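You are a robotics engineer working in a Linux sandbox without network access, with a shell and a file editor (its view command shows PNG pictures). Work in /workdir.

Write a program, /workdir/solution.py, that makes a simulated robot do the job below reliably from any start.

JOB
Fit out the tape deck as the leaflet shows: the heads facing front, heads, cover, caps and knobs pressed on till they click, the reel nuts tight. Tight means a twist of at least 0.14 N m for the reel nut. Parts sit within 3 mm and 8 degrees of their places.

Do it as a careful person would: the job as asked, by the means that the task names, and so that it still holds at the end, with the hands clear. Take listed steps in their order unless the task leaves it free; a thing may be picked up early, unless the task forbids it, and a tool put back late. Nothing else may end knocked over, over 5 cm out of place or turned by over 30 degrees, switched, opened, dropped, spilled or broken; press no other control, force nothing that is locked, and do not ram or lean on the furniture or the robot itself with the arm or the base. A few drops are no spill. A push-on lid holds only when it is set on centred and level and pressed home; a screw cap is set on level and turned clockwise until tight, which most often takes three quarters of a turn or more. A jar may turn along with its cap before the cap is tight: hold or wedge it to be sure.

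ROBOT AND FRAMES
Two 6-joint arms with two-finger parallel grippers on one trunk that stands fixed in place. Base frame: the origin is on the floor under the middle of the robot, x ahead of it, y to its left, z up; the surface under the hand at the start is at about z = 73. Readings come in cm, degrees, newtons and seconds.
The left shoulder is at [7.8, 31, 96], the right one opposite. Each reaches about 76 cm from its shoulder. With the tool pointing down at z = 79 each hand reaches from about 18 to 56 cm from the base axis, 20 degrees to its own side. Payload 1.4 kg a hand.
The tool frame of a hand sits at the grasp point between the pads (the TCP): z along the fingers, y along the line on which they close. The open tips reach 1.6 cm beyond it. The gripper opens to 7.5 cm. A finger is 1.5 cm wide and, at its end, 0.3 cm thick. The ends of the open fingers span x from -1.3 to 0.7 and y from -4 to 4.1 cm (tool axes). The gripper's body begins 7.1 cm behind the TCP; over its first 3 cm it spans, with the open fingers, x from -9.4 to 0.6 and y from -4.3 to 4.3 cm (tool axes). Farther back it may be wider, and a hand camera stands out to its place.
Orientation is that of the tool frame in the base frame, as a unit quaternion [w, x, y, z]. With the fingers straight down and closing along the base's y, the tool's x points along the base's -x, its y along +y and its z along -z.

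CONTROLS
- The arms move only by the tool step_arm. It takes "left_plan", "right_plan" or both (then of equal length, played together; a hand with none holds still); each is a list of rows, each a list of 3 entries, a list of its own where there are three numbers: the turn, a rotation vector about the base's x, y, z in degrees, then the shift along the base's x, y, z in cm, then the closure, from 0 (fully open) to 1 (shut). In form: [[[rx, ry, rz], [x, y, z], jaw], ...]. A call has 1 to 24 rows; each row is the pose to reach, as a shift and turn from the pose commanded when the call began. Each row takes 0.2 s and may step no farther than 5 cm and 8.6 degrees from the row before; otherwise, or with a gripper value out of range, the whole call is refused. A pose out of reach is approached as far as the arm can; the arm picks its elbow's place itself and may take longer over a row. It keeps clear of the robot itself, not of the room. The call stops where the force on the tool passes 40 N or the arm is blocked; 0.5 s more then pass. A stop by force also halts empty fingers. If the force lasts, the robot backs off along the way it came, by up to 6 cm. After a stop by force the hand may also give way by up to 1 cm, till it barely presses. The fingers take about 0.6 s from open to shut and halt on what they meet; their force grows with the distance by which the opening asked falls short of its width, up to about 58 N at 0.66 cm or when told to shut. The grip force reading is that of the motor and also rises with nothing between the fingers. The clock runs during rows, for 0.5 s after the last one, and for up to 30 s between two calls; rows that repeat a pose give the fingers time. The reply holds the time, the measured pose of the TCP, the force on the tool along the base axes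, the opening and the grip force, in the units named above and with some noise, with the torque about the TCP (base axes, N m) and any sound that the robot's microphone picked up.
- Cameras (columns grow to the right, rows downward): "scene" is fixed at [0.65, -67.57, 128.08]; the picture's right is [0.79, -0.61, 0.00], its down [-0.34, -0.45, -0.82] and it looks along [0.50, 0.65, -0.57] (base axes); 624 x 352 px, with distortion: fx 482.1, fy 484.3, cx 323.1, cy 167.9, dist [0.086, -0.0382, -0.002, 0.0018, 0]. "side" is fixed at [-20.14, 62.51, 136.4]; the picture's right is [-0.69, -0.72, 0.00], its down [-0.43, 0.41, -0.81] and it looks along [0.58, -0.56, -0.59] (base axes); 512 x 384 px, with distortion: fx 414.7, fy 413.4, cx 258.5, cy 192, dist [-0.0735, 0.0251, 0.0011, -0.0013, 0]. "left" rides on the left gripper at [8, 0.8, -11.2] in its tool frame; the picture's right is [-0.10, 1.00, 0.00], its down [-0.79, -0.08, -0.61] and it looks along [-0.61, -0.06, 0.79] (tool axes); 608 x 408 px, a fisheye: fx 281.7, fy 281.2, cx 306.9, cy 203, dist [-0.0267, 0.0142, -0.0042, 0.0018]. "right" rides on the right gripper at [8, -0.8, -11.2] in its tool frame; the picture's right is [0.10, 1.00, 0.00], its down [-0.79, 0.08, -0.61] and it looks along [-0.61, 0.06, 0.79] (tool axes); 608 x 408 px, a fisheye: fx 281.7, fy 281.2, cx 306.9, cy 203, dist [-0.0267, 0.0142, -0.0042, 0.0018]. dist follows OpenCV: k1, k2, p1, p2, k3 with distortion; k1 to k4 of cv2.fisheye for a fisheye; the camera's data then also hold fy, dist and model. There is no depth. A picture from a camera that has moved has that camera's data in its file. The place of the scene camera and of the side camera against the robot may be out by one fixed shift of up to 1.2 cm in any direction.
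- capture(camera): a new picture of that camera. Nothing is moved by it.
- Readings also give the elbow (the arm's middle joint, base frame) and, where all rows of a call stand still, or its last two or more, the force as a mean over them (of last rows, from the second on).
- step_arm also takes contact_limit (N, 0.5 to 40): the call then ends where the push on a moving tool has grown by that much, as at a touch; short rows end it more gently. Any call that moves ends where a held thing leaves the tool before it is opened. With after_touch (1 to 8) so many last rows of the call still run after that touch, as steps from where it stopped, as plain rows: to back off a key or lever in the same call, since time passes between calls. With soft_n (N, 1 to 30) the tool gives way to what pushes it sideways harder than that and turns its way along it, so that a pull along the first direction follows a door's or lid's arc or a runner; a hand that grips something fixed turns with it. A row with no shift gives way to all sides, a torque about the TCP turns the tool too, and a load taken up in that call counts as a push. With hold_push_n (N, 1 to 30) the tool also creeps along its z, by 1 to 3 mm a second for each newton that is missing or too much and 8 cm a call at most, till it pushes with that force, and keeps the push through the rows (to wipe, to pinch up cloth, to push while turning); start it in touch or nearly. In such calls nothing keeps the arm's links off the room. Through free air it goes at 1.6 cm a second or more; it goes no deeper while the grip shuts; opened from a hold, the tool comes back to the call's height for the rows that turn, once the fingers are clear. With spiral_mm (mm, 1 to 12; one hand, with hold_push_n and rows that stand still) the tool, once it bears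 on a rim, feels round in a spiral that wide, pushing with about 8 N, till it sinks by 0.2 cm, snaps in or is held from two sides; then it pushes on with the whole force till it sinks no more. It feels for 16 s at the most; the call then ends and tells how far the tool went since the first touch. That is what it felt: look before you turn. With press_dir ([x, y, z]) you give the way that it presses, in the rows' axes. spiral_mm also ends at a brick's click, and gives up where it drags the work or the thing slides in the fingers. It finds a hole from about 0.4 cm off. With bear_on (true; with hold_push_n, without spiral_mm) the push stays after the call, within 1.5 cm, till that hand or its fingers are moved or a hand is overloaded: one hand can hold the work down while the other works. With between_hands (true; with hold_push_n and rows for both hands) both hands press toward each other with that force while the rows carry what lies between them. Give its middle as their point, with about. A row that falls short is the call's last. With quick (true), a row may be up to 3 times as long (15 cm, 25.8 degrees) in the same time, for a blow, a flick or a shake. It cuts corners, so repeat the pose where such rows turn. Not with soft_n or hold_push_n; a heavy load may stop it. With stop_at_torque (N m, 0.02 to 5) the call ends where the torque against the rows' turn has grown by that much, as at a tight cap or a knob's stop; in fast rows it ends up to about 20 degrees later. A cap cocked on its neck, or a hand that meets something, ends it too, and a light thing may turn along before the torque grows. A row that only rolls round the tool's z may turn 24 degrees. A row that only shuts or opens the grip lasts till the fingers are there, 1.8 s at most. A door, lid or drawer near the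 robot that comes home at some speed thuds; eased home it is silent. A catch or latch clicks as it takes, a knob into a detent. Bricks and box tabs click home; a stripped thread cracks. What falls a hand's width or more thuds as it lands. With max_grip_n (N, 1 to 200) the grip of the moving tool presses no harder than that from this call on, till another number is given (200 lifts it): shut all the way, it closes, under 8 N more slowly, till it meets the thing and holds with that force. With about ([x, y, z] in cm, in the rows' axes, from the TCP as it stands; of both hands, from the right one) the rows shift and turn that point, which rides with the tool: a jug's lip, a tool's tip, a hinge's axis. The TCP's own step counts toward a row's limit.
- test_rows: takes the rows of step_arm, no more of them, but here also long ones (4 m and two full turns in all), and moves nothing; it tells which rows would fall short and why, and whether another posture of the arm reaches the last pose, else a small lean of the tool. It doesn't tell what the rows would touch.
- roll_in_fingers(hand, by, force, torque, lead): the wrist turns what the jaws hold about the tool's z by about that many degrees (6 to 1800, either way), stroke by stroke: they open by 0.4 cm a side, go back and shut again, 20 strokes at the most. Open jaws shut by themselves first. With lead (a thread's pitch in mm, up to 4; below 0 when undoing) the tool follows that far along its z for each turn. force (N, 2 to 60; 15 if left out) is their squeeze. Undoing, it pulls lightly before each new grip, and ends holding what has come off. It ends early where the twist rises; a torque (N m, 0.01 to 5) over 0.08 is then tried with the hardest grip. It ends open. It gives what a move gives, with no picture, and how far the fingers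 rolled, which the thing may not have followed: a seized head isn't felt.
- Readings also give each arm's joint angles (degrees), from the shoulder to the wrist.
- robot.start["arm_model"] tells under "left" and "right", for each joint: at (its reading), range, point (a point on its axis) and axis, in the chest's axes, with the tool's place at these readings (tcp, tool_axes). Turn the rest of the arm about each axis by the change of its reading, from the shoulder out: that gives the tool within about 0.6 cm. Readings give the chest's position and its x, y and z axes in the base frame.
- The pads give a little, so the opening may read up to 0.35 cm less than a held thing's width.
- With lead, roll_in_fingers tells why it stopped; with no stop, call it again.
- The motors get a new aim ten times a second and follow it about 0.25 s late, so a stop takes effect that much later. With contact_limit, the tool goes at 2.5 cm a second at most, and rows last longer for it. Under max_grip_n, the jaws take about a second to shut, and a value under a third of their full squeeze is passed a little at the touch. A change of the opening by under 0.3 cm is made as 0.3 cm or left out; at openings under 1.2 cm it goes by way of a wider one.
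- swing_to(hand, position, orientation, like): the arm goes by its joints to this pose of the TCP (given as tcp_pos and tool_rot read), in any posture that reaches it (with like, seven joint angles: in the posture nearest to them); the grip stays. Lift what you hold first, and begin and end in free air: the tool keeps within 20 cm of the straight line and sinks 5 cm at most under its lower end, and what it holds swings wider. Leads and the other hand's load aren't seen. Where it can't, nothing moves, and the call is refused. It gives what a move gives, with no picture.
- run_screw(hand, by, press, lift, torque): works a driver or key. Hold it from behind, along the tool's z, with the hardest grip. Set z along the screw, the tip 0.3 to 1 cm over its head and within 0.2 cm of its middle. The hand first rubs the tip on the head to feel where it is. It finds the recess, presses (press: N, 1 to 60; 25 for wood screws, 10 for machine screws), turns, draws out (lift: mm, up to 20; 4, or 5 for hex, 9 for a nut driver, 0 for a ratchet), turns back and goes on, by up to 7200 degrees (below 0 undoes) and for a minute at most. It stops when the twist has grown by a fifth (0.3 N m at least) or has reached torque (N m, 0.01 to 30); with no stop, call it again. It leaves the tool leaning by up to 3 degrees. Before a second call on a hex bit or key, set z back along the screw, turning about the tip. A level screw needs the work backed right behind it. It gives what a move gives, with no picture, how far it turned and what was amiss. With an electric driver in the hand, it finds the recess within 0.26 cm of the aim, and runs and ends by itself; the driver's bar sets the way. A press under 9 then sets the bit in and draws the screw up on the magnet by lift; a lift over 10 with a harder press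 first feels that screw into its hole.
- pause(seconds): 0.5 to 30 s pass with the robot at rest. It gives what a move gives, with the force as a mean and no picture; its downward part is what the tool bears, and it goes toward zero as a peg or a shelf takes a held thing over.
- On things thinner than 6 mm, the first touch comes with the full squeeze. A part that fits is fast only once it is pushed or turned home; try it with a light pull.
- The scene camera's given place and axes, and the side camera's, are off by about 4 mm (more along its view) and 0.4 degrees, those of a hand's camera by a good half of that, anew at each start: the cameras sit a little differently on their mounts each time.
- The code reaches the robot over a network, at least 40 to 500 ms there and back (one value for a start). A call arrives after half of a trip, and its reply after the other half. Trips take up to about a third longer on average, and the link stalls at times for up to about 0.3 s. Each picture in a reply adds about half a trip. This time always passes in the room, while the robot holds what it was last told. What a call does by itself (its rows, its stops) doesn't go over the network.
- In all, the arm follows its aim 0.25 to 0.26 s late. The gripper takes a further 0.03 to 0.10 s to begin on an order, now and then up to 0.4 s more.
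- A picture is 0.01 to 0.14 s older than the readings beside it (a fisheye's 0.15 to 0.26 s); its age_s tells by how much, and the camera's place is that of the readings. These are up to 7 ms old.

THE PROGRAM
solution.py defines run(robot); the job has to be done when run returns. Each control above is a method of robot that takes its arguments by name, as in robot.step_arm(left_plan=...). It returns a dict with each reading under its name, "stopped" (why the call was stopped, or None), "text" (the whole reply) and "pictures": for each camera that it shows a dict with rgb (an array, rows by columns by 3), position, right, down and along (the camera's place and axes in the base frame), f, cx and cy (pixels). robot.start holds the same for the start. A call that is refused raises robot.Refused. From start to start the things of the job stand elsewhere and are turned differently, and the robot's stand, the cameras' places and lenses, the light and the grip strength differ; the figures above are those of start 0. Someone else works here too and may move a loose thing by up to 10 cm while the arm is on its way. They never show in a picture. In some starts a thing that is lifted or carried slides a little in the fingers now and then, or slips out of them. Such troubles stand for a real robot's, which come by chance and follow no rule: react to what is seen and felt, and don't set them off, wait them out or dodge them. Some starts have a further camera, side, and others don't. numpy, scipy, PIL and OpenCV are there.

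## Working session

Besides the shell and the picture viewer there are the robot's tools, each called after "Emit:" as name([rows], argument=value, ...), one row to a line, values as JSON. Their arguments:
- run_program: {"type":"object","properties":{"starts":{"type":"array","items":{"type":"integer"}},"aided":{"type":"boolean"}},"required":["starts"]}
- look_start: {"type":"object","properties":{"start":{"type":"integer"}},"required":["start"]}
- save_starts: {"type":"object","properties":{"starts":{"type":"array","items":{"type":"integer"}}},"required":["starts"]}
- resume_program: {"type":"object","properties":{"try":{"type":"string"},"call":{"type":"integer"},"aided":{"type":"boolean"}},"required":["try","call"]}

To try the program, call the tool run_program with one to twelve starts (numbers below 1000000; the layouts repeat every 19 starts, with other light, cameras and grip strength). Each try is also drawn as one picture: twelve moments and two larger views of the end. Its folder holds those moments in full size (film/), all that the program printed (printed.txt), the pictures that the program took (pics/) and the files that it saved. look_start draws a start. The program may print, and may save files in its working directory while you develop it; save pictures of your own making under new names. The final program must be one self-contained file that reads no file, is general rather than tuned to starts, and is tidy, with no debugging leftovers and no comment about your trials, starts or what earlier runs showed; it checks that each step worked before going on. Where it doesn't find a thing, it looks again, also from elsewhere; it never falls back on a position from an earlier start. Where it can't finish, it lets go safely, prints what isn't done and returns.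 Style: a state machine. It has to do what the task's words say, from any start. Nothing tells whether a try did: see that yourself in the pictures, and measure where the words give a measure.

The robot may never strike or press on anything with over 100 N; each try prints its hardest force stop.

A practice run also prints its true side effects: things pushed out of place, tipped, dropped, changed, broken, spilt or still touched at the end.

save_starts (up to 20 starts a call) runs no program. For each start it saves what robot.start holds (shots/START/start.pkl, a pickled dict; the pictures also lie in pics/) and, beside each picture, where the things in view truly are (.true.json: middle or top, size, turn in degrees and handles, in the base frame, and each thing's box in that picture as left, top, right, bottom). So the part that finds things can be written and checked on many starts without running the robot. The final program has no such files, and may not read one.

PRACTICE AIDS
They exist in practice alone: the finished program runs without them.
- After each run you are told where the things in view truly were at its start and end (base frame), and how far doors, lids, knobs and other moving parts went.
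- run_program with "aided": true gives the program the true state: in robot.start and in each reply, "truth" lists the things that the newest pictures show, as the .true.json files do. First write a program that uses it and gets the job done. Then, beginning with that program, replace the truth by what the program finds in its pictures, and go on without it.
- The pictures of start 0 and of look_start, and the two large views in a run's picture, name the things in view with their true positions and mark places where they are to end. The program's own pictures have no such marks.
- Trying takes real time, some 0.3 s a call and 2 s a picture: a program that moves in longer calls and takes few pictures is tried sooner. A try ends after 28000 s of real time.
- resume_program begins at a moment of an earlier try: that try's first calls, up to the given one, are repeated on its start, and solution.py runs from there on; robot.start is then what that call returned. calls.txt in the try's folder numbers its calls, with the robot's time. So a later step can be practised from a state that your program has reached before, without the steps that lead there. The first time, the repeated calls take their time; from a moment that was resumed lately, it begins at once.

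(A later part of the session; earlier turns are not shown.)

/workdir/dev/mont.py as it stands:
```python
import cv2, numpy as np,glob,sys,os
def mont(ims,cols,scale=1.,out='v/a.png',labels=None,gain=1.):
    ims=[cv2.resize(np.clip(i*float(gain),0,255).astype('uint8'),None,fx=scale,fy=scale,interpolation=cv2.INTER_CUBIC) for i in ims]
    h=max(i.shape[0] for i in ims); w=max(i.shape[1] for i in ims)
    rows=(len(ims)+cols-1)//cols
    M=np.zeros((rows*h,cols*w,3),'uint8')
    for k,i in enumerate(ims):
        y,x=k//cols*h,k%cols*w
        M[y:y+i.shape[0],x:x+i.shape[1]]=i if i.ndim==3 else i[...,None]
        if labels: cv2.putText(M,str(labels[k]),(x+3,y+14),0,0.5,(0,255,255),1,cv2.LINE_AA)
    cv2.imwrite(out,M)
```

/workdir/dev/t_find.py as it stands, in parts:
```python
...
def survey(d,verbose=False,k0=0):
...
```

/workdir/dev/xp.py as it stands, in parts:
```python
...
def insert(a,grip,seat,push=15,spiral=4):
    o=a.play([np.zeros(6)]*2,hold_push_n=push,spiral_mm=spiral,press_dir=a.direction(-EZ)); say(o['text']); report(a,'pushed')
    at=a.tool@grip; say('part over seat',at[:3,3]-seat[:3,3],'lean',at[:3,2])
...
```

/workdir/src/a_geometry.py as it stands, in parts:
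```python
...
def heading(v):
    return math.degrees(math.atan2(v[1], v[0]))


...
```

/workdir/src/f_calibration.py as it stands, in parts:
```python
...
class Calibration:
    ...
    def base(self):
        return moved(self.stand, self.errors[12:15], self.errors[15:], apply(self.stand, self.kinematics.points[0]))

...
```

```bash
cd /workdir; for s in 76 57; do echo "#### $s"; cut -c1-200 runs/012_start$s/log.txt | grep -v '^look'; done
```

```text
#### 76
bearings left True [0. 0. 5.] -0.1999988247548393
===== head
room [13.45 16.88 11.77]
track head [-33.8  -10.69   1.  ] [0.   0.01 0.  ] [0.57]
track head [-33.78 -10.69   1.  ] [ 0.02 -0.01  0.  ] [0.63]
near 9 t 11.7 tip [-33.9  -10.72   2.73] F [-0.5, 1.0, 1.6] w 3.17 0.1 None
down 10 t 12.6 tip [-33.59 -10.6    1.54] F [-3.4, -1.0, 1.4] w 3.17 0.1 None
want [-33.78 -10.69   1.5 ]
settled 11 t 13.6 tip [-33.8  -10.67   1.38] F [-0.1, -1.4, 3.2] w 3.17 0.0 None
shut 12 t 14.7 tip [-33.89 -10.66   1.36] F [-0.1, -1.4, 4.3] w 1.91 57.5 None
lift 13 t 15.8 tip [-33.95 -10.77   4.31] F [1.8, 0.5, -3.3] w 1.91 57.7 None
room [18.85 35.41 31.66]
in hand [ 0.05 -0.01  0.05] [0.04 0.53 0.  ] [0.37]
hover 16 t 20.9 tip [ 3.24 -5.26  7.33] F [2.5, -1.9, 0.4] w 1.91 58.1 None
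in hand [-0.08 -0.01  0.01] [-0.01 -0.19 -0.  ] [0.4]
part over seat [-0.19 -0.15  0.88] lean [ 0. -0.  1.]
 top 20 t 24.3 at [0.12 0.13 0.6 ] rot [ 0.04 -0.3   0.17] F [-2.82 -5.71  1.32] None 
PECK 21 t 25.7 at [ 0.08  0.24 -0.09] rot [ 0.03 -0.04 -0.01] F [-1.21 -2.27  4.87] None 
 top 23 t 27.6 at [0.03 0.03 0.52] rot [ 0.04 -0.13 -0.15] F [ 1.91  3.11 -1.45] None 
PECK 24 t 29.0 at [ 0.01 -0.11 -0.05] rot [ 0.04 -0.   -0.24] F [-0.6  -0.59  6.59] None 
 top 26 t 30.9 at [0.07 0.   0.5 ] rot [ 0.03 -0.06  0.1 ] F [ 2.71  2.91 -1.26] None 
PECK 27 t 32.3 at [ 0.2   0.14 -0.07] rot [ 0.27 -0.41  0.15] F [ 0.4  -0.59  5.69] None 
 top 29 t 34.2 at [0.05 0.03 0.47] rot [ 0.15 -0.17  0.08] F [-0.   -0.88 -1.31] None 
PECK 30 t 35.5 at [ 0.13  0.15 -0.07] rot [ 0.38 -0.29  0.17] F [ 0.4  -0.46  3.79] None 
 top 32 t 37.4 at [-0.02  0.12  0.47] rot [-0.09  0.14  0.26] F [-1.41 -2.19 -0.03] None 
PECK 33 t 38.8 at [-0.03 -0.01 -0.07] rot [-0.34  0.26  0.16] F [-3.02 -4.21  8.24] None 
 top 35 t 40.7 at [-0.01  0.09  0.39] rot [ 0.02  0.21 -0.08] F [ 3.82  4.01 -1.74] None 
PECK 36 t 42.0 at [-0.07 -0.07 -0.04] rot [ 0.04  0.   -0.24] F [2.21 0.77 8.21] None 
 top 38 t 43.9 at [0.09 0.02 0.49] rot [ 0.14  0.01 -0.24] F [-2.21 -2.59  0.06] None 
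PECK 39 t 45.2 at [ 0.1   0.14 -0.15] rot [ 0.15  0.01 -0.24] F [-1.41 -1.86  4.17] None 
 top 41 t 47.1 at [0.13 0.11 0.4 ] rot [ 0.15 -0.12 -0.14] F [ 3.81  3.59 -0.45] None 
PECK 42 t 48.4 at [-0.01 -0.04 -0.08] rot [ 0.15  0.   -0.24] F [2.31 1.65 9.82] None 
 top 44 t 50.3 at [ 0.03 -0.04  0.42] rot [ 0.15 -0.17  0.08] F [ 0.5   0.33 -2.3 ] None 
PECK 45 t 51.7 at [ 0.18  0.18 -0.05] rot [ 0.27 -0.41  0.15] F [0.1  0.21 6.1 ] None 
 top 47 t 53.6 at [0.13 0.06 0.45] rot [ 0.15 -0.17  0.08] F [-0.9   0.93 -1.89] None 
PECK 48 t 54.9 at [-0.06 -0.01 -0.03] rot [-0.08  0.02  0.24] F [-0.91 -2.2   7.07] None 
 top 50 t 56.8 at [-0.    0.04  0.45] rot [ 0.03 -0.06  0.1 ] F [ 1.51  1.62 -1.48] None 
PECK 51 t 58.2 at [-0.07 -0.09  0.01] rot [0.03 0.02 0.24] F [-1.51 -1.53  2.58] None 
 top 53 t 60.1 at [0.05 0.05 0.6 ] rot [ 0.15 -0.17  0.08] F [-3.12 -3.9   0.84] None 
PECK 54 t 61.5 at [ 0.11  0.16 -0.15] rot [ 0.14 -0.06  0.1 ] F [1.3  0.81 5.91] None 
 top 56 t 63.4 at [-0.05  0.03  0.42] rot [0.02 0.14 0.26] F [ 3.62  4.71 -1.73] None 
PECK 57 t 64.8 at [-0.02 -0.03 -0.04] rot [0.03 0.05 0.12] F [-3.41 -2.77  5.46] None 
 top 59 t 66.8 at [ 0.05 -0.01  0.52] rot [-0.08 -0.22 -0.28] F [-1.81 -2.18 -0.73] None 
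PECK 60 t 68.2 at [-0.    0.1  -0.05] rot [-0.07 -0.16 -0.03] F [-0.61 -2.59  5.96] None 
 top 62 t 70.0 at [-0.02 -0.05  0.39] rot [-0.2  -0.14 -0.15] F [ 2.91  3.6  -1.05] None 
PECK 63 t 71.5 at [-0.03 -0.06 -0.06] rot [ 0.05 -0.24 -0.17] F [1.91 1.65 9.33] None 
 top 65 t 73.4 at [0.13 0.07 0.52] rot [ 0.14  0.01 -0.24] F [-3.51 -2.28 -0.63] None 
PECK 66 t 74.7 at [ 0.14  0.1  -0.09] rot [ 0.25  0.12 -0.21] F [-2.61 -3.14  3.25] None 
 top 68 t 76.7 at [-0.06 -0.02  0.5 ] rot [ 0.04 -0.15 -0.03] F [ 3.22  3.89 -0.14] None 
PECK 69 t 78.1 at [-0.07  0.03 -0.03] rot [ 0.27 -0.28  0.06] F [2.41 1.78 7.23] None 
 top 71 t 80.2 at [0.23 0.09 0.63] rot [ 0.14 -0.12 -0.14] F [-4.41 -3.19  0.65] None 
PECK 72 t 81.5 at [ 0.07  0.01 -0.01] rot [-0.08  0.09 -0.1 ] F [-0.5   0.03  4.9 ] None 
 top 74 t 83.4 at [0.05 0.02 0.47] rot [-0.09  0.09 -0.1 ] F [-1.01 -1.57 -1.82] None 
PECK 75 t 84.8 at [ 0.08  0.   -0.05] rot [ 0.15 -0.17  0.08] F [-1.7  -1.2   7.08] None 
 top 77 t 86.7 at [0.21 0.05 0.48] rot [ 0.14 -0.15 -0.03] F [-2.51 -2.38 -0.43] None 
PECK 78 t 88.1 at [ 0.23  0.16 -0.05] rot [ 0.26 -0.16  0.08] F [0.61 0.99 7.02] None 
 top 80 t 89.9 at [0.02 0.02 0.45] rot [0.02 0.03 0.24] F [ 2.41  3.01 -1.26] None 
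PECK 81 t 91.4 at [-0.1  -0.06 -0.06] rot [0.03 0.03 0.24] F [-1.41 -2.19  6.57] None 
 top 83 t 93.3 at [0.12 0.06 0.5 ] rot [-0.2  -0.27 -0.06] F [-2.21 -3.27 -1.15] None 
PECK 84 t 94.6 at [ 0.02 -0.05 -0.08] rot [-0.2  -0.16 -0.04] F [1.1  0.27 8.4 ] None 
in hand [-0.03 -0.   -0.01] [ 0.09 -0.35 -0.  ] [0.4]
 start 88 t 98.2 at [0.08 0.06 0.46] rot [ 9.84 -4.91 -0.16] F [ 1.92  3.5  -0.65] None 
 slid 89 t 100.6 at [0.08 0.31 0.08] rot [11.55 -6.05  0.1 ] F [2.31 2.03 4.23] None 
 straight 90 t 103.2 at [ 0.01  0.35 -0.12] rot [ 1.18 -0.    0.39] F [-3.42 -5.22  9.02] None 
CORNER False
in hand [ 0.03  0.   -0.1 ] [-0.01 -1.21 -0.  ] [0.39]
 start 94 t 106.9 at [0.19 0.05 0.55] rot [ 9.87 -5.24 -0.05] F [0.3  1.   0.21] None 
 slid 95 t 109.2 at [-0.01  0.21 -0.03] rot [11.25 -6.27  0.12] F [4.01 1.35 1.92] None 
 straight 96 t 111.8 at [ 0.01  0.19 -0.19] rot [ 0.67  0.   -0.3 ] F [-2.62 -5.43  9.22] None 
CORNER False
in hand [0.02 0.   0.01] [0.05 0.23 0.  ] [0.36]
 start 100 t 115.3 at [0.02 0.1  0.49] rot [ 9.97 -4.91 -0.06] F [-0.6  -0.48 -0.91] None 
 slid 101 t 117.7 at [ 0.07  0.11 -0.02] rot [10.84 -5.82  0.02] F [2.31 3.05 2.95] None 
 straight 102 t 120.2 at [ 0.02  0.13 -0.09] rot [0.3  0.18 0.48] F [-3.93 -5.73  3.42] None 
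CORNER False
in hand [ 0.03 -0.    0.02] [-0.09 -0.14  0.  ] [0.36]
 start 106 t 123.8 at [0.12 0.02 0.48] rot [ 9.77 -5.02  0.01] F [1.31 2.29 0.23] None 
 slid 107 t 126.2 at [ 0.19  0.01 -0.03] rot [11.49 -6.22 -0.08] F [2.02 4.07 1.26] None 
 straight 108 t 128.9 at [ 0.07  0.11 -0.2 ] rot [1.03 0.07 0.08] F [-4.43 -5.91  8.91] None 
CORNER False
in hand [-0.04 -0.   -0.02] [ 0.04 -0.13 -0.  ] [0.36]
 start 112 t 132.4 at [ 0.21 -0.01  0.59] rot [ 9.78 -5.02 -0.22] F [1.6  0.99 0.11] None 
 slid 113 t 134.7 at [ 0.09  0.14 -0.04] rot [11.37 -5.95  0.1 ] F [2.41 1.23 3.82] None 
 straight 114 t 137.3 at [ 0.04  0.12 -0.16] rot [ 0.94 -0.49  0.44] F [-3.63 -6.38  6.51] None 
CORNER False
in hand [ 0.03 -0.   -0.09] [ 0.1  -0.92 -0.  ] [0.36]
 start 118 t 140.9 at [ 0.09 -0.04  0.48] rot [ 9.76 -5.11 -0.09] F [-1.81 -1.28 -0.72] None 
 slid 119 t 143.3 at [ 0.12 -0.03  0.01] rot [11.35 -5.98 -0.11] F [1.82 3.22 4.55] None 
 straight 120 t 145.8 at [ 0.05  0.07 -0.13] rot [ 0.46 -0.03 -0.08] F [-2.43 -4.9   7.53] None 
CORNER False
in hand [-0.02 -0.    0.07] [-0.08 -0.15 -0.  ] [0.35]
 start 124 t 149.4 at [0.21 0.19 0.57] rot [ 9.99 -5.01 -0.01] F [-3.01 -2.29  0.36] None 
 slid 125 t 151.8 at [0.09 0.28 0.1 ] rot [11.36 -6.04  0.17] F [1.71 1.91 5.63] None 
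 straight 126 t 154.2 at [ 0.09  0.31 -0.08] rot [ 0.8  -0.18  0.18] F [-2.93 -4.32  8.94] None 
CORNER False
in hand [-0.  0.  0.] [-0.05 -0.11 -0.  ] [0.35]
 start 130 t 157.7 at [ 0.05 -0.05  0.47] rot [ 9.71 -5.05 -0.15] F [-1.71 -2.4   0.46] None 
 slid 131 t 160.1 at [ 0.07  0.09 -0.05] rot [11.18 -5.98  0.18] F [1.81 2.53 4.14] None 
 straight 132 t 162.5 at [ 0.02  0.14 -0.13] rot [ 0.86 -0.05  0.54] F [-2.93 -4.28  6.54] None 
CORNER False
press 0.3 133 t 163.4 at [ 0.07  0.14 -0.34] rot [ 0.64 -0.04  0.43] F [-2.63 -4.71  8.43] None 
press 0.6 134 t 164.3 at [ 0.07  0.1  -0.68] rot [0.64 0.07 0.45] F [-0.51 -1.43  9.18] snap 
relaxed 135 t 165.3 at [ 0.05  0.16 -0.55] rot [ 0.75 -0.04  0.43] F [-2.42 -3.97 -1.26] None 
open 136 t 166.7 tip [ 3.41 -4.95  6.32] F [-0.6, 0.2, 0.0] w 2.71 0.0 None
seen [ 0.04 -0.    0.11] [0.56]
#### 57
bearings right True [0. 0. 5.] 0.20000912542288643
bearings left True [ 0.02 -0.02  5.  ] 0.04323009180978113
===== head
room [13.93 14.87  9.56]
track head [-22.18 -10.69   1.  ] [0.02 0.01 0.  ] [0.64]
track head [-22.15 -10.68   1.  ] [0.03 0.01 0.  ] [0.68]
near 13 t 13.7 tip [-22.21 -10.52   2.77] F [0.0, 0.5, 3.1] w 3.26 0.1 None
down 14 t 14.5 tip [-22.17 -10.68   1.56] F [0.6, 0.5, 3.5] w 3.26 0.0 None
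want [-22.15 -10.68   1.5 ]
settled 14 t 14.5 tip [-22.17 -10.68   1.56] F [0.6, 0.5, 3.5] w 3.26 0.0 None
shut 15 t 15.5 tip [-22.18 -10.73   1.51] F [-0.5, 1.0, 2.5] w 1.89 58.3 None
lift 16 t 16.5 tip [-22.14 -10.72   4.34] F [-0.5, -0.1, -3.2] w 1.89 58.1 None
room [15.65 29.14 25.56]
in hand [-0.09 -0.02 -0.04] [0.21 1.3  0.  ] [0.46]
hover 19 t 20.2 tip [-3.49 -5.38  7.37] F [1.4, -0.1, 0.9] w 1.89 57.8 None
in hand [-0.06  0.    0.04] [-0.06 -0.37 -0.  ] [0.46]
part over seat [-0.    0.11  1.25] lean [ 0. -0.  1.]
lean 23 t 22.9 at [-0.06 -0.1   0.26] rot [ 5.78 -3.48  0.34] F [ 2.72  3.49 -0.86] None 
spiral 24 t 40.3 at [ 0.04 -0.18 -0.36] rot [12.27 -6.16  0.85] F [-2.53  0.77  9.53] None 
{'stopped': None, 'the left tool went since the first touch': [0.01, 0.02, -0.27]}
in hand [-0.04  0.01  0.03] [-0.05 -0.09 -0.  ] [0.44]
straight 26 t 41.8 at [-0.09  0.05 -0.32] rot [ 7.09 -2.28  0.98] F [-1.31 -2.42 14.46] None 
held 27 t 44.4 at [-0.22 -0.03 -0.91] rot [ 6.86 -1.89  0.71] F [-1.31 -2.17 24.47] None 
{'stopped': None}
open 28 t 45.2 tip [-3.34 -5.06  6.42] F [-3.5, 1.4, 6.6] w 2.3 0.1 stopped in row 1 (left hand): the force on the tool passed its limit at 40 N (the readings are from after the stop); the commanded p
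seen [-0.03 -0.    0.02] [0.6]
===== cover
room [13.93 25.78 24.6 ]
track cover [40.14 -7.48  0.  ] [-0.06  0.02  0.  ] [0.76]
down 35 t 53.0 tip [40.13 -7.37  1.6 ] F [-0.9, 0.1, 1.6] w 6.02 0.1 None
shut 36 t 55.3 tip [40.18 -7.36  1.44] F [0.4, -0.1, 0.1] w 3.1 34.9 None
room [27.01 16.23 16.24]
room [16.11 23.13 21.97]
track cover [33.27 -8.16  0.  ] [ 0.27 -0.16  0.  ] [0.75]
down 46 t 71.5 tip [33.29 -8.11  1.56] F [-0.1, 1.2, 2.6] w 5.98 0.1 None
shut 47 t 73.6 tip [33.3  -8.17  1.48] F [0.1, -0.2, -0.3] w 3.1 35.0 None
room [ 26.06 -24.1  -14.4 ]
TRAVEL FAILED {'stopped': None, 'right hand out of reach, approached as far as the arm can': 'row 10 (row 10: joint 4 at its end (1 is at the shoulder); short by 1.1 cm and 0.0 degrees)'}
in hand [0.09 0.   0.03] [0.04 1.5  0.  ] [0.55]
hover 51 t 78.4 tip [ 2.87 -4.9  11.02] F [-3.6, -4.3, 0.5] w 3.1 34.5 None
in hand [ 0.02  0.   -0.05] [-0.01  0.28 -0.  ] [0.57]
part over seat [ 1.67 -0.01  3.26] lean [-0.01 -0.01  1.  ]
 top 55 t 81.0 at [1.18 0.07 3.13] rot [ 0.81  0.05 -0.08] F [ 2.13 -1.78  0.97] None 
PECK 56 t 82.4 at [0.8  0.27 2.32] rot [ 1.2   1.08 -0.16] F [-1.39  0.3   5.11] snap 
lowered 57 t 83.6 at [0.53 0.15 1.9 ] rot [ 1.92  0.2  -0.58] F [ 4.27 -2.07 15.66] None 
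spiral 58 t 92.1 at [0.38 0.18 1.47] rot [2.   0.11 0.14] F [-0.48  0.05  9.2 ] None 
{'stopped': None, 'right hand out of reach, approached as far as the arm can': 'row 2 (row 2: joint 4 at its end (1 is at the shoulder); short by 0.0 cm and 0.0 degrees)', 'the right tool went since t
held 59 t 94.3 at [0.6  0.13 1.  ] rot [ 1.6  -0.45  0.06] F [ 1.79 -1.95 25.37] None 
open 60 t 95.3 tip [ 0.69 -5.53  5.78] F [-0.5, -1.3, 2.2] w 4.58 0.2 None
seen [-0.   -0.   -0.06] [0.05]
```

```bash
cd /workdir; for s in 0 19; do echo "#### $s"; cut -c1-230 runs/012_start$s/log.txt | head -75; done
```

```text
#### 0
bearings right True [0. 0. 5.] -0.1999907779626817
look 3 True [105 142] [283 291]
bearings left True [ 0.02 -0.    5.  ] -0.08865066878275005
look 7 True [100 100] [335 339]
===== table
room [14.02 27.71 23.17]
look 10 True [50 64] [150 167]
track table [28.48  1.44  0.  ] [-0.02 -0.06  0.  ] [0.61]
look 12 True [48 69] [110 138]
track table [28.48  1.43  0.  ] [ 0.01 -0.01  0.  ] [0.66]
near 13 t 18.0 tip [28.59  1.49  2.08] F [-0.6, 0.2, 1.8] w 6.99 0.0 None
down 14 t 19.0 tip [28.49  1.36  1.05] F [-5.5, -1.2, 8.3] w 6.99 0.0 None
want [28.48  1.43  1.  ]
settled 14 t 19.0 tip [28.49  1.36  1.05] F [-5.5, -1.2, 8.3] w 6.99 0.0 None
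shut 15 t 21.2 tip [28.45  1.38  0.84] F [-3.3, -1.4, 1.9] w 4.94 22.0 None
lift 16 t 22.4 tip [28.43  1.15  3.67] F [0.1, 0.2, -4.5] w 4.94 21.8 None
room [27.96 23.24 25.09]
look 18 True [59 62] [241 254]
in hand [0.07 0.   0.03] [-0.13  0.17 -0.  ] [0.61]
hover 19 t 26.6 tip [ 8.65  4.91 10.97] F [6.2, 3.8, -1.1] w 4.94 21.7 None
look 20 True [58 60] [235 246]
in hand [-0.02  0.    0.03] [-0.08 -0.12 -0.  ] [0.63]
part over seat [ 0.03 -0.08  4.93] lean [-0.01  0.    1.  ]
lowered 23 t 30.3 at [-0.06 -0.06  4.16] rot [ 0.12 -0.47 18.91] F [-1.9   2.74  9.33] None 
spiral 24 t 47.3 at [ 0.21 -0.11  4.06] rot [ 5.77  1.6  18.58] F [-0.5   2.45  9.53] None 
{'stopped': None, 'the right tool went since the first touch': [-0.04, -0.31, -0.06]}
open 25 t 48.5 tip [9.87 2.97 8.99] F [0.4, 1.0, 1.3] w 6.45 0.1 None
look 27 True [139 139] [274 288]
seen [ 0.    0.   -0.11] [-0.02]
room [27.4  25.61 25.48]
high 28 t 54.0 tip [41.33  3.09  9.44] F [-0.9, 1.3, 2.4] w 3.3 0.0 None
[-28.9, 41.0, 0.0, 109.5, 7.7, 27.4, 26.6]
look 29 True [53 56] [14 15]
track reel [35.22  8.26  3.2 ] [-0.28  0.26  0.  ] [0.05]
low 30 t 56.2 tip [40.99  3.18  4.23] F [-2.6, 1.1, 3.2] w 3.3 0.0 None
{'stopped': None} [-30.3, 56.7, 0.0, 111.8, -24.5, 15.5, 39.4]
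look 31 False [31 83] [0 0]
reel seen [-0.01 -0.02  0.01] [0.12]
in 32 t 58.3 tip [38.08  5.46  4.13] F [-3.3, -0.6, 3.0] w 3.3 0.5 None
want [38.32  5.53  3.89]
look 33 False [15 67] [0 0]
shut 34 t 61.7 tip [38.16  5.55  4.16] F [-2.8, 0.6, 3.8] w 0.0 44.5 None
look 35 False [41 94] [0 0]
lifted 36 t 63.7 tip [38.15  5.69  5.13] F [-0.6, -0.6, 2.9] w 0.0 44.2 None
{'stopped': None}
up 37 t 65.0 tip [38.    5.41 12.66] F [1.6, 0.4, -3.0] w 0.0 44.6 None
room [14.39 17.07 17.09]
over 38 t 67.6 tip [12.86  3.84 12.  ] F [-4.2, -0.7, 4.2] w 0.0 44.8 None
[8.1, 59.1, 0.0, 105.5, -66.6, 18.4, 84.5] {'stopped': None}
look 39 True [28 28] [106 130]
look 41 True [26 26] [ 92 118]
own estimate [0.07 0.05 3.68] [-0.05  0.    1.  ]
own picture [0.06 0.05 3.68] [-0.05  0.    1.  ] [0.04]
room [13.07  3.01  3.31]
look 43 True [146 146] [243 251]
observer [0.23 0.09 3.79] [-0.04  0.02  1.  ] [0.02]
now 44 t 74.7 at [0.03 0.06 3.46] rot [-2.23 -1.15  0.13] F [-0.98 -3.16  2.04] None 
lowered 45 t 76.1 at [-0.09  0.12  1.54] rot [-2.15 -1.2   0.21] F [ 0.19 -2.91  2.76] None 
down 46 t 77.5 at [-0.14  0.13 -0.05] rot [-2.14 -1.21  0.21] F [ 0.26 -2.98  3.76] None 
look 47 True [159 159] [253 261]
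look 48 False [0 0] [28 42]
open 49 t 79.8 tip [11.99  4.08  8.02] F [-2.4, -0.3, 2.7] w 2.21 0.1 None
back 50 t 81.1 tip [15.37  3.4   7.9 ] F [3.8, 1.5, -4.7] w 2.21 0.1 None
{'stopped': None}
look 52 True [159 159] [258 266]
reel ends [-0.    0.   -0.24] [-0.   -0.01  1.  ] [0.12]
===== nut
room [13.36 25.01 21.06]
look 55 True [ 53 102] [193 205]
track nut [22.78  2.53  0.  ] [-0.02  0.03  0.  ] [0.72]
look 57 False [33 97] [104 123]
track nut [22.8   2.51  0.  ] [ 0.01 -0.02  0.  ] [0.74]
near 58 t 93.8 tip [22.91  2.5   2.31] F [-0.2, -0.5, 2.9] w 4.49 0.1 None
down 59 t 94.7 tip [22.83  2.54  1.06] F [-0.6, -0.2, 1.5] w 4.49 0.1 None
want [22.8   2.51  1.1 ]
#### 19
bearings right True [0. 0. 5.] 0.20000882770628026
look 3 True [108 146] [279 286]
bearings left True [ 0.02 -0.01  5.  ] 0.011048301909912838
look 7 True [103 103] [334 339]
===== table
room [12.95 22.79 28.68]
look 10 True [36 44] [87 91]
track table [-23.49   9.96   0.  ] [ 0.01 -0.04  0.  ] [0.7]
look 12 True [30 30] [69 73]
track table [-23.5    9.96   0.  ] [-0.  0.  0.] [0.71]
near 13 t 17.7 tip [-23.58  10.02   2.22] F [-7.7, -0.6, 0.7] w 7.01 0.1 None
down 14 t 18.8 tip [-23.43  10.01   1.04] F [-6.7, -1.1, 1.7] w 7.01 0.1 None
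want [-23.5    9.96   1.  ]
settled 14 t 18.8 tip [-23.43  10.01   1.04] F [-6.7, -1.1, 1.7] w 7.01 0.1 None
shut 15 t 20.6 tip [-23.44  10.03   1.01] F [0.8, 0.4, 1.2] w 5.3 21.3 None
lift 16 t 21.8 tip [-23.47  10.     3.62] F [-0.1, -0.4, -1.3] w 5.3 20.9 None
room [19.17 26.79 28.46]
look 18 True [62 62] [211 217]
in hand [-0.04 -0.02  0.06] [-0.02  0.47  0.  ] [0.67]
hover 19 t 25.9 tip [-8.48  5.02 11.6 ] F [1.0, 0.2, 2.2] w 5.3 21.5 None
look 20 True [65 65] [207 214]
in hand [-0.05  0.01  0.06] [-0.25 -0.7  -0.  ] [0.71]
part over seat [0.01 0.08 5.04] lean [-0.   -0.01  1.  ]
lowered 22 t 28.9 at [-0.06  0.02  3.7 ] rot [  0.36  -0.04 -16.76] F [ 2.31 -0.04  2.59] None 
down 23 t 30.9 at [-0.02  0.03 -0.02] rot [  0.27  -0.04 -16.77] F [ 0.8  -0.03  1.7 ] None 
open 24 t 32.0 tip [-8.53  4.83  6.29] F [1.0, -0.3, 1.7] w 6.41 0.1 None
look 26 True [60 60] [219 229]
seen [ 0.03 -0.01 -0.13] [0.72]
room [25.05 24.62 24.61]
TRAVEL FAILED {'stopped': 'stopped in row 13 (left hand): the arm was blocked (forearm on something outside); the commanded pose is now the measured one', 'stopped in row 13 (left hand)': 'the arm was blocked (forearm on something
high 27 t 37.2 tip [-32.03   5.3   14.54] F [-1.7, -2.1, 0.6] w 3.24 0.1 stopped in row 13 (left hand): the arm was blocked (forearm on something outside); the commanded pose is now the measured one
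[-30.3, 43.8, 0.0, 77.2, 50.5, 41.7, 11.7]
look 28 True [75 77] [44 44]
track reel [-35.48   7.93   3.2 ] [ 0.02 -0.07  0.  ] [0.86]
low 29 t 39.2 tip [-31.96   6.1   14.15] F [-5.5, -10.1, 1.1] w 3.24 0.0 stopped in row 3 (left hand): the arm was blocked (forearm on something outside); the commanded pose is now the measured one
{'stopped': 'stopped in row 3 (left hand): the arm was blocked (forearm on something outside); the commanded pose is now the measured one', 'stopped in row 3 (left hand)': 'the arm was blocked (forearm on something outside); the c
look 30 True [65 66] [34 35]
reel seen [-0.07 -0.08 -0.02] [0.88]
in 31 t 41.1 tip [-31.72   6.9   13.89] F [-4.1, -7.7, 1.0] w 3.24 0.0 stopped in row 4 (left hand): the arm was blocked; the commanded pose is now the measured one
want [-38.06   4.7    3.89]
look 32 True [59 59] [29 29]
shut 33 t 44.1 tip [-31.57   6.81  14.01] F [-5.5, -9.4, 2.6] w 0.0 0.1 None
look 34 True [59 59] [30 30]
lifted 35 t 46.0 tip [-31.39   7.48  13.95] F [-6.5, -10.4, 2.6] w 0.0 0.5 stopped in row 4 (left hand): the arm was blocked (forearm on something outside); the commanded pose is now the measured one
{'stopped': 'stopped in row 4 (left hand): the arm was blocked (forearm on something outside); the commanded pose is now the measured one', 'stopped in row 4 (left hand)': 'the arm was blocked (forearm on something outside); the c
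up 36 t 47.3 tip [-31.05   8.28  14.47] F [-2.5, -9.6, 0.4] w 0.0 0.2 stopped in row 3 (left hand): the arm was blocked (forearm on something outside); the commanded pose is now the measured one
room [25.85 16.19 14.92]
over 37 t 49.9 tip [-5.71  2.45 11.49] F [-2.3, -0.6, 3.6] w 0.0 0.2 None
[-3.1, 55.4, 0.0, 118.8, -71.6, 17.9, 85.7] {'stopped': None}
look 38 True [0 0] [ 97 116]
look 40 True [0 0] [ 98 110]
own estimate [-0.1   0.05  3.84] [0.04 0.02 1.  ]
own picture [-0.11  0.04  3.84] [0.04 0.03 1.  ] [0.03]
room [ 14.52 -56.34 -55.99]
TRAVEL FAILED {'stopped': None, 'right hand out of reach, approached as far as the arm can': 'row 11 (row 11: joint 4 at its end (1 is at the shoulder); short by 4.1 cm and 2.0 degrees)'}
look 42 True [152 152] [290 297]
observer [-0.37 -0.16  4.03] [0.03 0.03 1.  ] [0.23]
now 44 t 57.9 at [0.05 0.03 3.47] rot [-2.32  1.25 -0.37] F [ 0.98 -2.35  2.66] None 
lowered 45 t 59.6 at [ 0.07 -0.01  2.51] rot [ 1.21  2.67 -1.04] F [-1.96 -0.72  7.1 ] None 
spiral 46 t 65.5 at [ 0.07 -0.23  1.23] rot [-0.06  8.37  0.86] F [ 0.03 -1.11  1.98] None stopped in row 2 (left hand): it sank and bears again, or is
{'stopped': 'stopped in row 2 (left hand): it sank and bears again, or is held from two sides; the commanded pose is now the measured one', 'the left tool went since the first touch': [-0.06, -0.04, -1.66], 'stopped in row 2 (left
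look 47 True [152 152] [288 300]
look 48 False [0 0] [36 47]
open 49 t 67.8 tip [-4.85  2.63  8.59] F [-1.4, 0.7, 3.9] w 2.16 0.1 None
back 50 t 69.3 tip [-8.11  1.62  8.37] F [3.1, -0.3, -4.6] w 2.21 0.1 None
{'stopped': None}
look 52 True [153 153] [295 302]
reel ends [-0.    0.   -0.02] [ 0. -0.  1.] [0.12]
===== nut
room [15.3  12.72 27.41]
look 55 True [ 63 111] [94 98]
track nut [-22.75   2.47   0.  ] [ 0.05 -0.03  0.  ] [0.65]
look 57 True [ 54 103] [64 68]
track nut [-22.74   2.48   0.  ] [0. 0. 0.] [0.69]
near 58 t 82.2 tip [-22.82   2.51   2.12] F [-2.0, 1.1, 2.0] w 4.51 0.1 None
```

View /workdir/runs/012_start19/film.png

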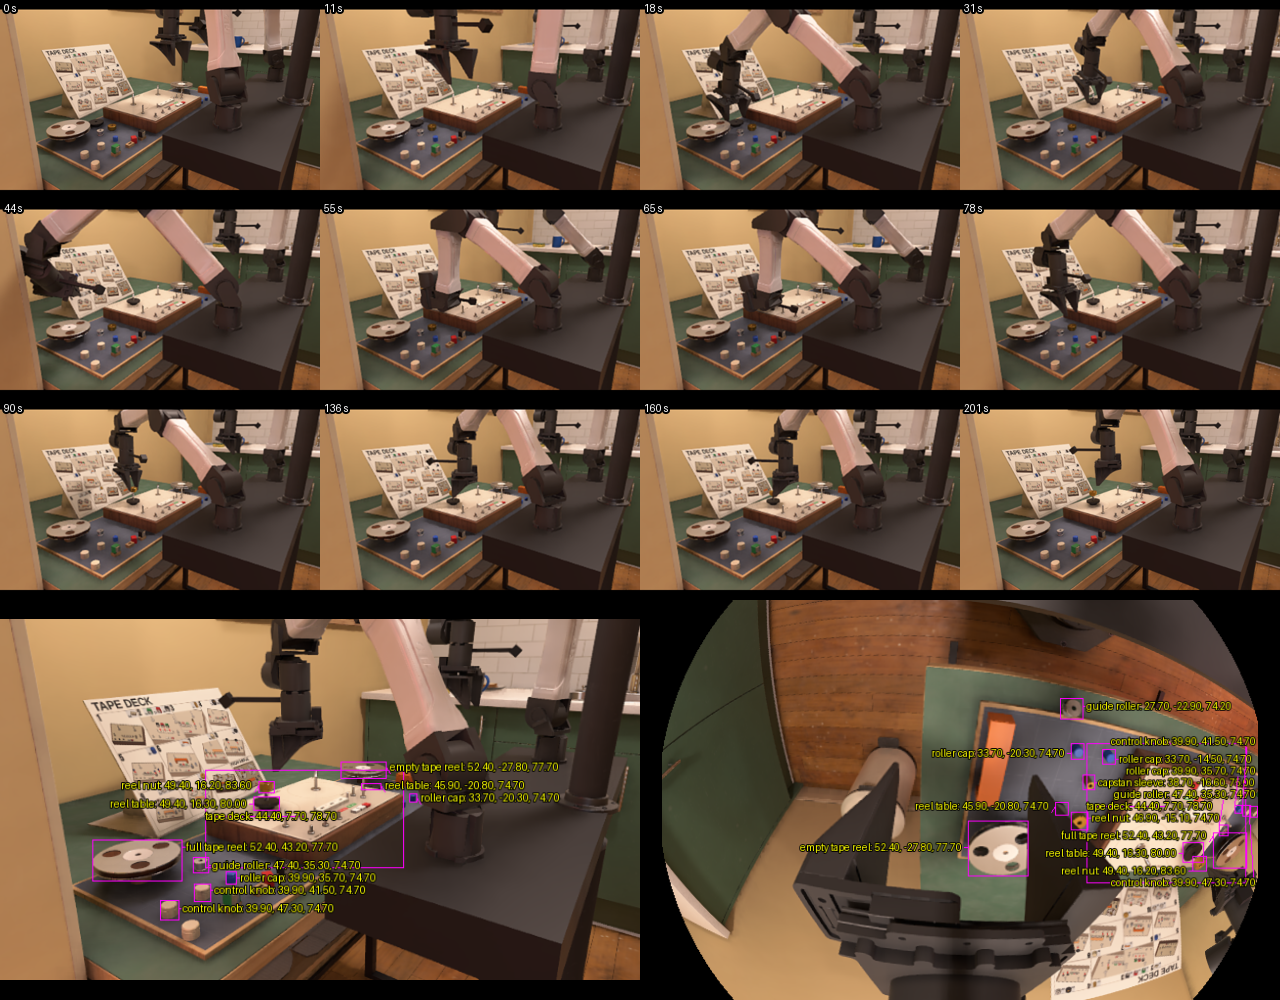

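View /workdir/runs/012_start0/film.png

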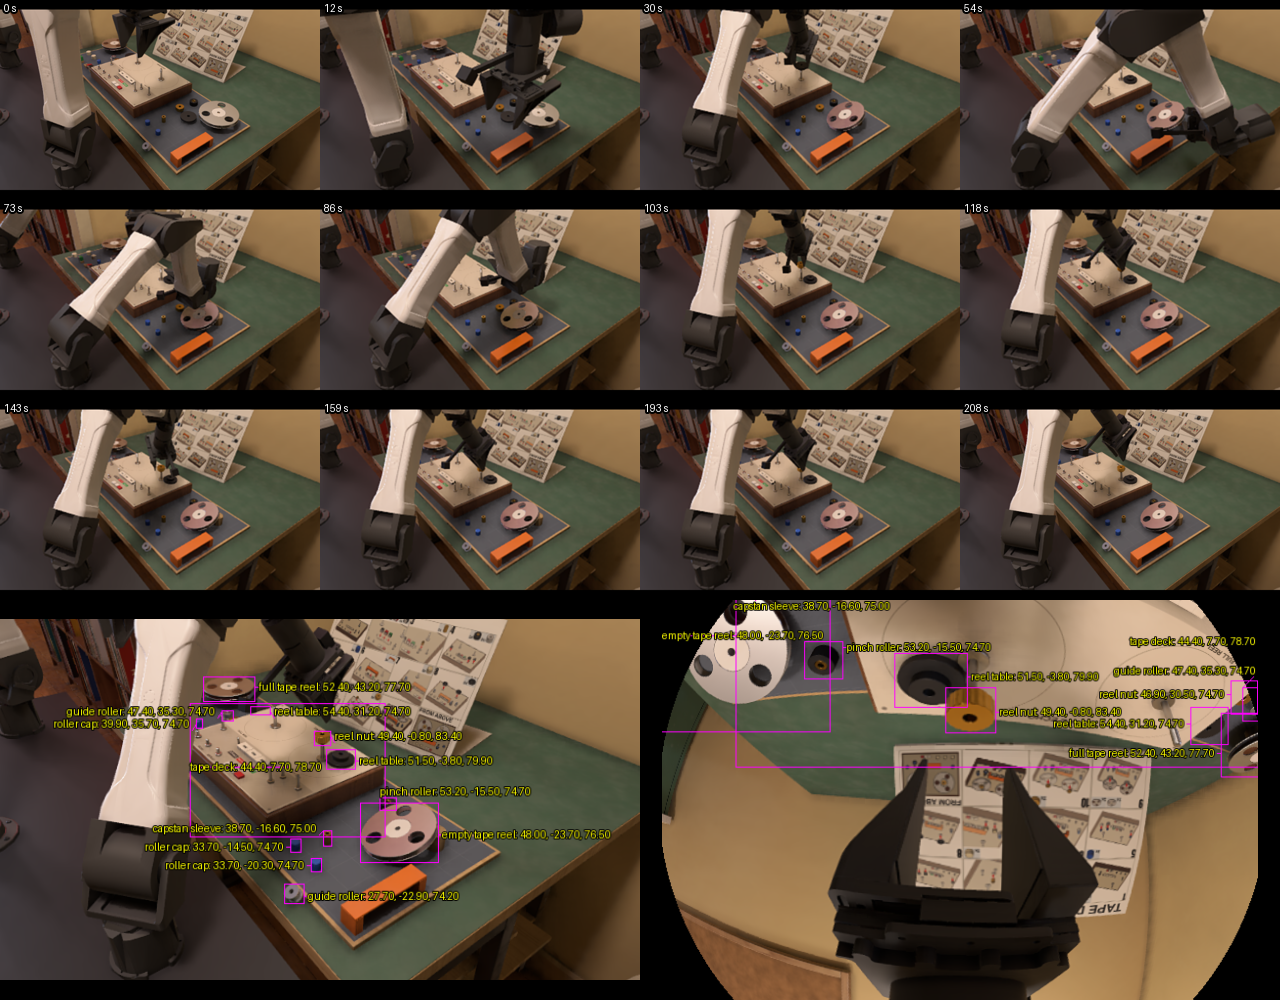

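```bash
cd /workdir; for s in 0 19; do echo "#### $s"; cut -c1-330 runs/012_start$s/log.txt | tail -n +76 | grep -v '^look'; done; sed -n 27p runs/012_start19/calls.txt | cut -c1-300
```

```text
#### 0
settled 59 t 94.7 tip [22.83  2.54  1.06] F [-0.6, -0.2, 1.5] w 4.49 0.1 None
shut 60 t 96.7 tip [22.85  2.56  1.01] F [-1.2, -0.4, 2.4] w 2.73 22.4 None
lift 61 t 97.9 tip [22.96  2.34  3.66] F [-2.3, -0.6, -1.6] w 2.73 22.3 None
room [24.97 33.03 34.33]
in hand [-0.03  0.    0.01] [-0.04  1.02 -0.  ] [0.59]
hover 64 t 102.0 tip [ 8.49  5.05 11.38] F [0.2, 0.4, 2.1] w 2.73 22.3 None
in hand [-0.03  0.    0.03] [-0.01 -0.2  -0.  ] [0.6]
part over seat [0.   0.15 2.25] lean [ 0. -0.  1.]
lowered 68 t 105.9 at [0.1  0.02 1.07] rot [ 0.36  0.14 13.66] F [ 0.2  -0.33  1.49] None 
down 69 t 107.0 at [-0.04 -0.02  0.62] rot [ 0.45  0.26 13.68] F [ 1.77 -3.64 13.34] None 
nut seen [-0.02 -0.03  0.78] [-0.    0.01  1.  ] [0.55]
before [0.02, -0.06, -0.02]
turned 75 t 117.9 tip [8.39 4.93 9.8 ] F [-5.3, -4.5, 1.1] w 2.88 9.1 None
[ -0.22   0.04 -69.14] [0.05, -0.02, 0.1] {'stopped': None}
nut seen [-0.02 -0.03  0.77] [-0.    0.01  1.  ] [0.58]
before [-0.11, -0.05, -0.04]
turned 80 t 128.3 tip [8.55 5.11 9.78] F [-5.2, -4.7, 1.9] w 2.9 11.1 None
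[ -0.42   0.77 -69.16] [-0.03, -0.03, 0.11] {'stopped': None}
nut seen [-0.03 -0.02  0.75] [0.01 0.01 1.  ] [0.52]
before [-0.04, -0.05, -0.02]
turned 85 t 137.8 tip [8.48 5.02 9.9 ] F [-4.7, -4.5, 0.0] w 2.83 15.9 None
[ -0.46   0.55 -69.1 ] [0.0, -0.03, 0.13] {'stopped': None}
nut seen [-0.03 -0.02  0.73] [0.01 0.02 1.  ] [0.53]
before [-0.04, 0.03, 0.0]
turned 91 t 149.6 tip [8.43 4.96 9.78] F [3.8, 3.8, 2.8] w 2.94 11.4 None
[ -0.24   0.44 -68.97] [-0.02, 0.09, 0.06] {'stopped': None}
nut seen [-0.03 -0.02  0.71] [0.01 0.02 1.  ] [0.53]
before [-0.03, -0.02, 0.02]
turned 96 t 159.2 tip [8.47 4.99 9.77] F [-5.6, -5.8, 0.5] w 2.73 11.5 None
[ -0.11   0.44 -69.58] [0.05, 0.04, 0.08] {'stopped': None}
nut seen [-0.03 -0.02  0.68] [0.   0.02 1.  ] [0.53]
before [0.01, -0.09, -0.03]
turned 102 t 170.8 tip [8.41 4.92 9.7 ] F [-4.1, -5.0, 0.4] w 2.96 12.9 None
[ -0.27   0.84 -69.31] [0.0, 0.1, 0.12] {'stopped': None}
nut seen [-0.03 -0.02  0.65] [0.   0.02 1.  ] [0.56]
before [-0.09, 0.01, -0.07]
turned 108 t 182.7 tip [8.45 4.99 9.74] F [-4.8, -5.9, 0.1] w 2.73 14.1 None
[  0.19   0.21 -69.43] [0.12, -0.02, 0.13] {'stopped': None}
nut seen [-0.02 -0.01  0.62] [0.   0.02 1.  ] [0.56]
before [-0.06, -0.01, 0.02]
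turned 113 t 193.0 tip [8.49 5.06 9.67] F [-4.7, -5.3, -0.5] w 2.94 11.6 None
[ -0.12   0.81 -69.47] [0.0, -0.05, 0.14] {'stopped': None}
nut seen [-0.02 -0.01  0.61] [0.   0.02 1.  ] [0.58]
before [-0.12, 0.05, 0.0]
turned 118 t 203.8 tip [8.46 4.95 9.69] F [-1.5, -1.5, 0.4] w 2.73 12.3 None
[ -0.29   0.63 -69.1 ] [-0.08, -0.04, 0.09] {'stopped': None}
nut seen [-0.03 -0.01  0.59] [0.   0.02 1.  ] [0.56]
#### 19
down 59 t 83.2 tip [-22.79   2.48   0.89] F [-0.3, 0.0, 1.7] w 4.51 0.1 None
want [-22.74   2.48   0.9 ]
settled 59 t 83.2 tip [-22.79   2.48   0.89] F [-0.3, 0.0, 1.7] w 4.51 0.1 None
shut 60 t 85.0 tip [-22.8    2.5    0.77] F [4.9, 0.0, 2.4] w 2.9 21.7 None
lift 61 t 86.2 tip [-22.78   2.47   3.43] F [-0.4, -0.1, -3.1] w 2.9 21.6 None
room [12.54 -6.6   3.09]
TRAVEL FAILED {'stopped': None, 'left hand out of reach, approached as far as the arm can': 'row 6 (row 6: joint 4 at its end (1 is at the shoulder); short by 1.1 cm and 1.0 degrees)'}
in hand [-0.17 -0.02  0.01] [ 0.07  0.92 -0.  ] [0.51]
hover 64 t 90.5 tip [-8.48  4.74 11.1 ] F [-10.3, 2.6, -1.9] w 2.9 21.4 None
in hand [ 0.06 -0.   -0.06] [-0.14  0.82  0.  ] [0.49]
part over seat [ 0.03 -0.02  2.36] lean [0.   0.01 1.  ]
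lowered 67 t 93.5 at [-0.1   0.02  0.87] rot [ -0.14   0.16 -17.85] F [1.9  3.08 0.95] None 
down 68 t 94.6 at [-0.08  0.01  0.6 ] rot [ -0.03   0.17 -17.85] F [ 1.82  3.19 12.75] None 
nut seen [-0.07 -0.    0.77] [0. 0. 1.] [0.7]
rolled 71 t 136.4 tip [-8.12  4.91  8.73] F [3.8, -0.6, 0.9] w 2.74 16.3 the arm has no room for the strokes
['time: 136.4', 'hardest press of base, trunk or arm so far: 35 N', 'stops so far: 5', 'fingers rolled: 103.0', 'strokes: 5', 'stopped: the arm has no room for the strokes'] [-0.01, 0.09, 0.1]
nut seen [-0.05  0.02  0.79] [-0.01 -0.01  1.  ] [0.55]
rolled 73 t 160.4 tip [-7.93  4.44  8.88] F [3.5, -2.1, 0.2] w 2.74 15.3 the arm has no room for the strokes
['time: 160.4', 'hardest press of base, trunk or arm so far: 35 N', 'stops so far: 5', 'fingers rolled: 3.0', 'strokes: 3', 'stopped: the arm has no room for the strokes'] [0.06, 0.07, 0.14]
nut seen [-0.05  0.03  0.82] [-0.01 -0.02  1.  ] [0.56]
rolled 75 t 193.2 tip [-7.5   3.12  8.34] F [-0.5, 1.4, -0.1] w 0.0 44.4 the grip shut on nothing
['time: 193.2', 'hardest press of base, trunk or arm so far: 35 N', 'stops so far: 5', 'fingers rolled: 2.0', 'strokes: 2', 'stopped: the grip shut on nothing'] [0.0, 0.05, 0.01]
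nut seen [-0.06  0.04  0.8 ] [ 0.   -0.04  1.  ] [0.59]
rolled 77 t 196.1 tip [-7.43  3.05  8.32] F [0.8, -0.3, -0.3] w 0.0 44.5 the jaws are shut, and hold nothing
['time: 196.1', 'hardest press of base, trunk or arm so far: 35 N', 'stops so far: 5', 'fingers rolled: 0.0', 'strokes: 0', 'stopped: the jaws are shut, and hold nothing'] [-0.02, 0.06, 0.0]
nut seen [-0.07  0.03  0.76] [ 0.01 -0.05  1.  ] [0.6]
rolled 79 t 198.9 tip [-7.42  3.04  8.32] F [0.0, 0.3, -0.3] w 0.0 44.1 the jaws are shut, and hold nothing
['time: 198.9', 'hardest press of base, trunk or arm so far: 35 N', 'stops so far: 5', 'fingers rolled: 0.0', 'strokes: 0', 'stopped: the jaws are shut, and hold nothing'] [-0.01, 0.03, -0.05]
nut seen [-0.08  0.03  0.75] [ 0.01 -0.05  1.  ] [0.59]
27 37.2 s step_arm
```

```bash
cd /workdir
cat > dev/room.py <<'E'
from t_find import *
ims=[];lab=[]
allv={}
for n in range(19):
    d=glob.glob(f'runs/00[67]_start{n}/log.pkl')[0]
    st,log,views,deck,cal=survey(d)
    for v in views: v.grains={}
    allv[n]=dict(views=[(v.side,v.camera,v.tool) for v in views],deck=deck.pose,base={s:c.base() for s,c in cal.items()},errors={s:c.errors for s,c in cal.items()},mount={s:c.mount for s,c in cal.items()})
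    print(n,len(views),cal['left'].base()[:3,3],cal['right'].base()[:3,3],heading(cal['left'].base()[:3,0]))
pickle.dump(allv,open('dev/surveys.pkl','wb'))
E
cd /workdir && PYTHONPATH=dev python dev/room.py; python - <<'E'
import sys,json,cv2; sys.path.insert(0,'/workdir/dev')
from mont import mont
import glob
ims=[];lab=[]
for n in (0,3,8,12,15,17):
    for cam in ('scene','side','left'):
        f=f'/workdir/shots/{n}/pics/000_{cam}.png'
        i=cv2.imread(f)
        if i is None: continue
        if cam=='left': i=i[::-1,::-1]
        ims.append(i); lab.append(f'{n} {cam}')
mont(ims,4,.75,'/workdir/v/a.png',lab)
E
```

```text
Traceback (most recent call last):
  File "/workdir/dev/room.py", line 1, in <module>
    from t_find import *
  File "/workdir/dev/t_find.py", line 2, in <module>
    from lib import *; load(globals(),'f')
                       ~~~~^^^^^^^^^^^^^^^
  File "/workdir/dev/lib.py", line 5, in load
    exec(compile(open(f).read(),f,'exec'),ns)
    ~~~~^^^^^^^^^^^^^^^^^^^^^^^^^^^^^^^^^^^^^
  File "/workdir/src/a_geometry.py", line 7, in <module>
    import cv2
ModuleNotFoundError: No module named 'cv2'
```

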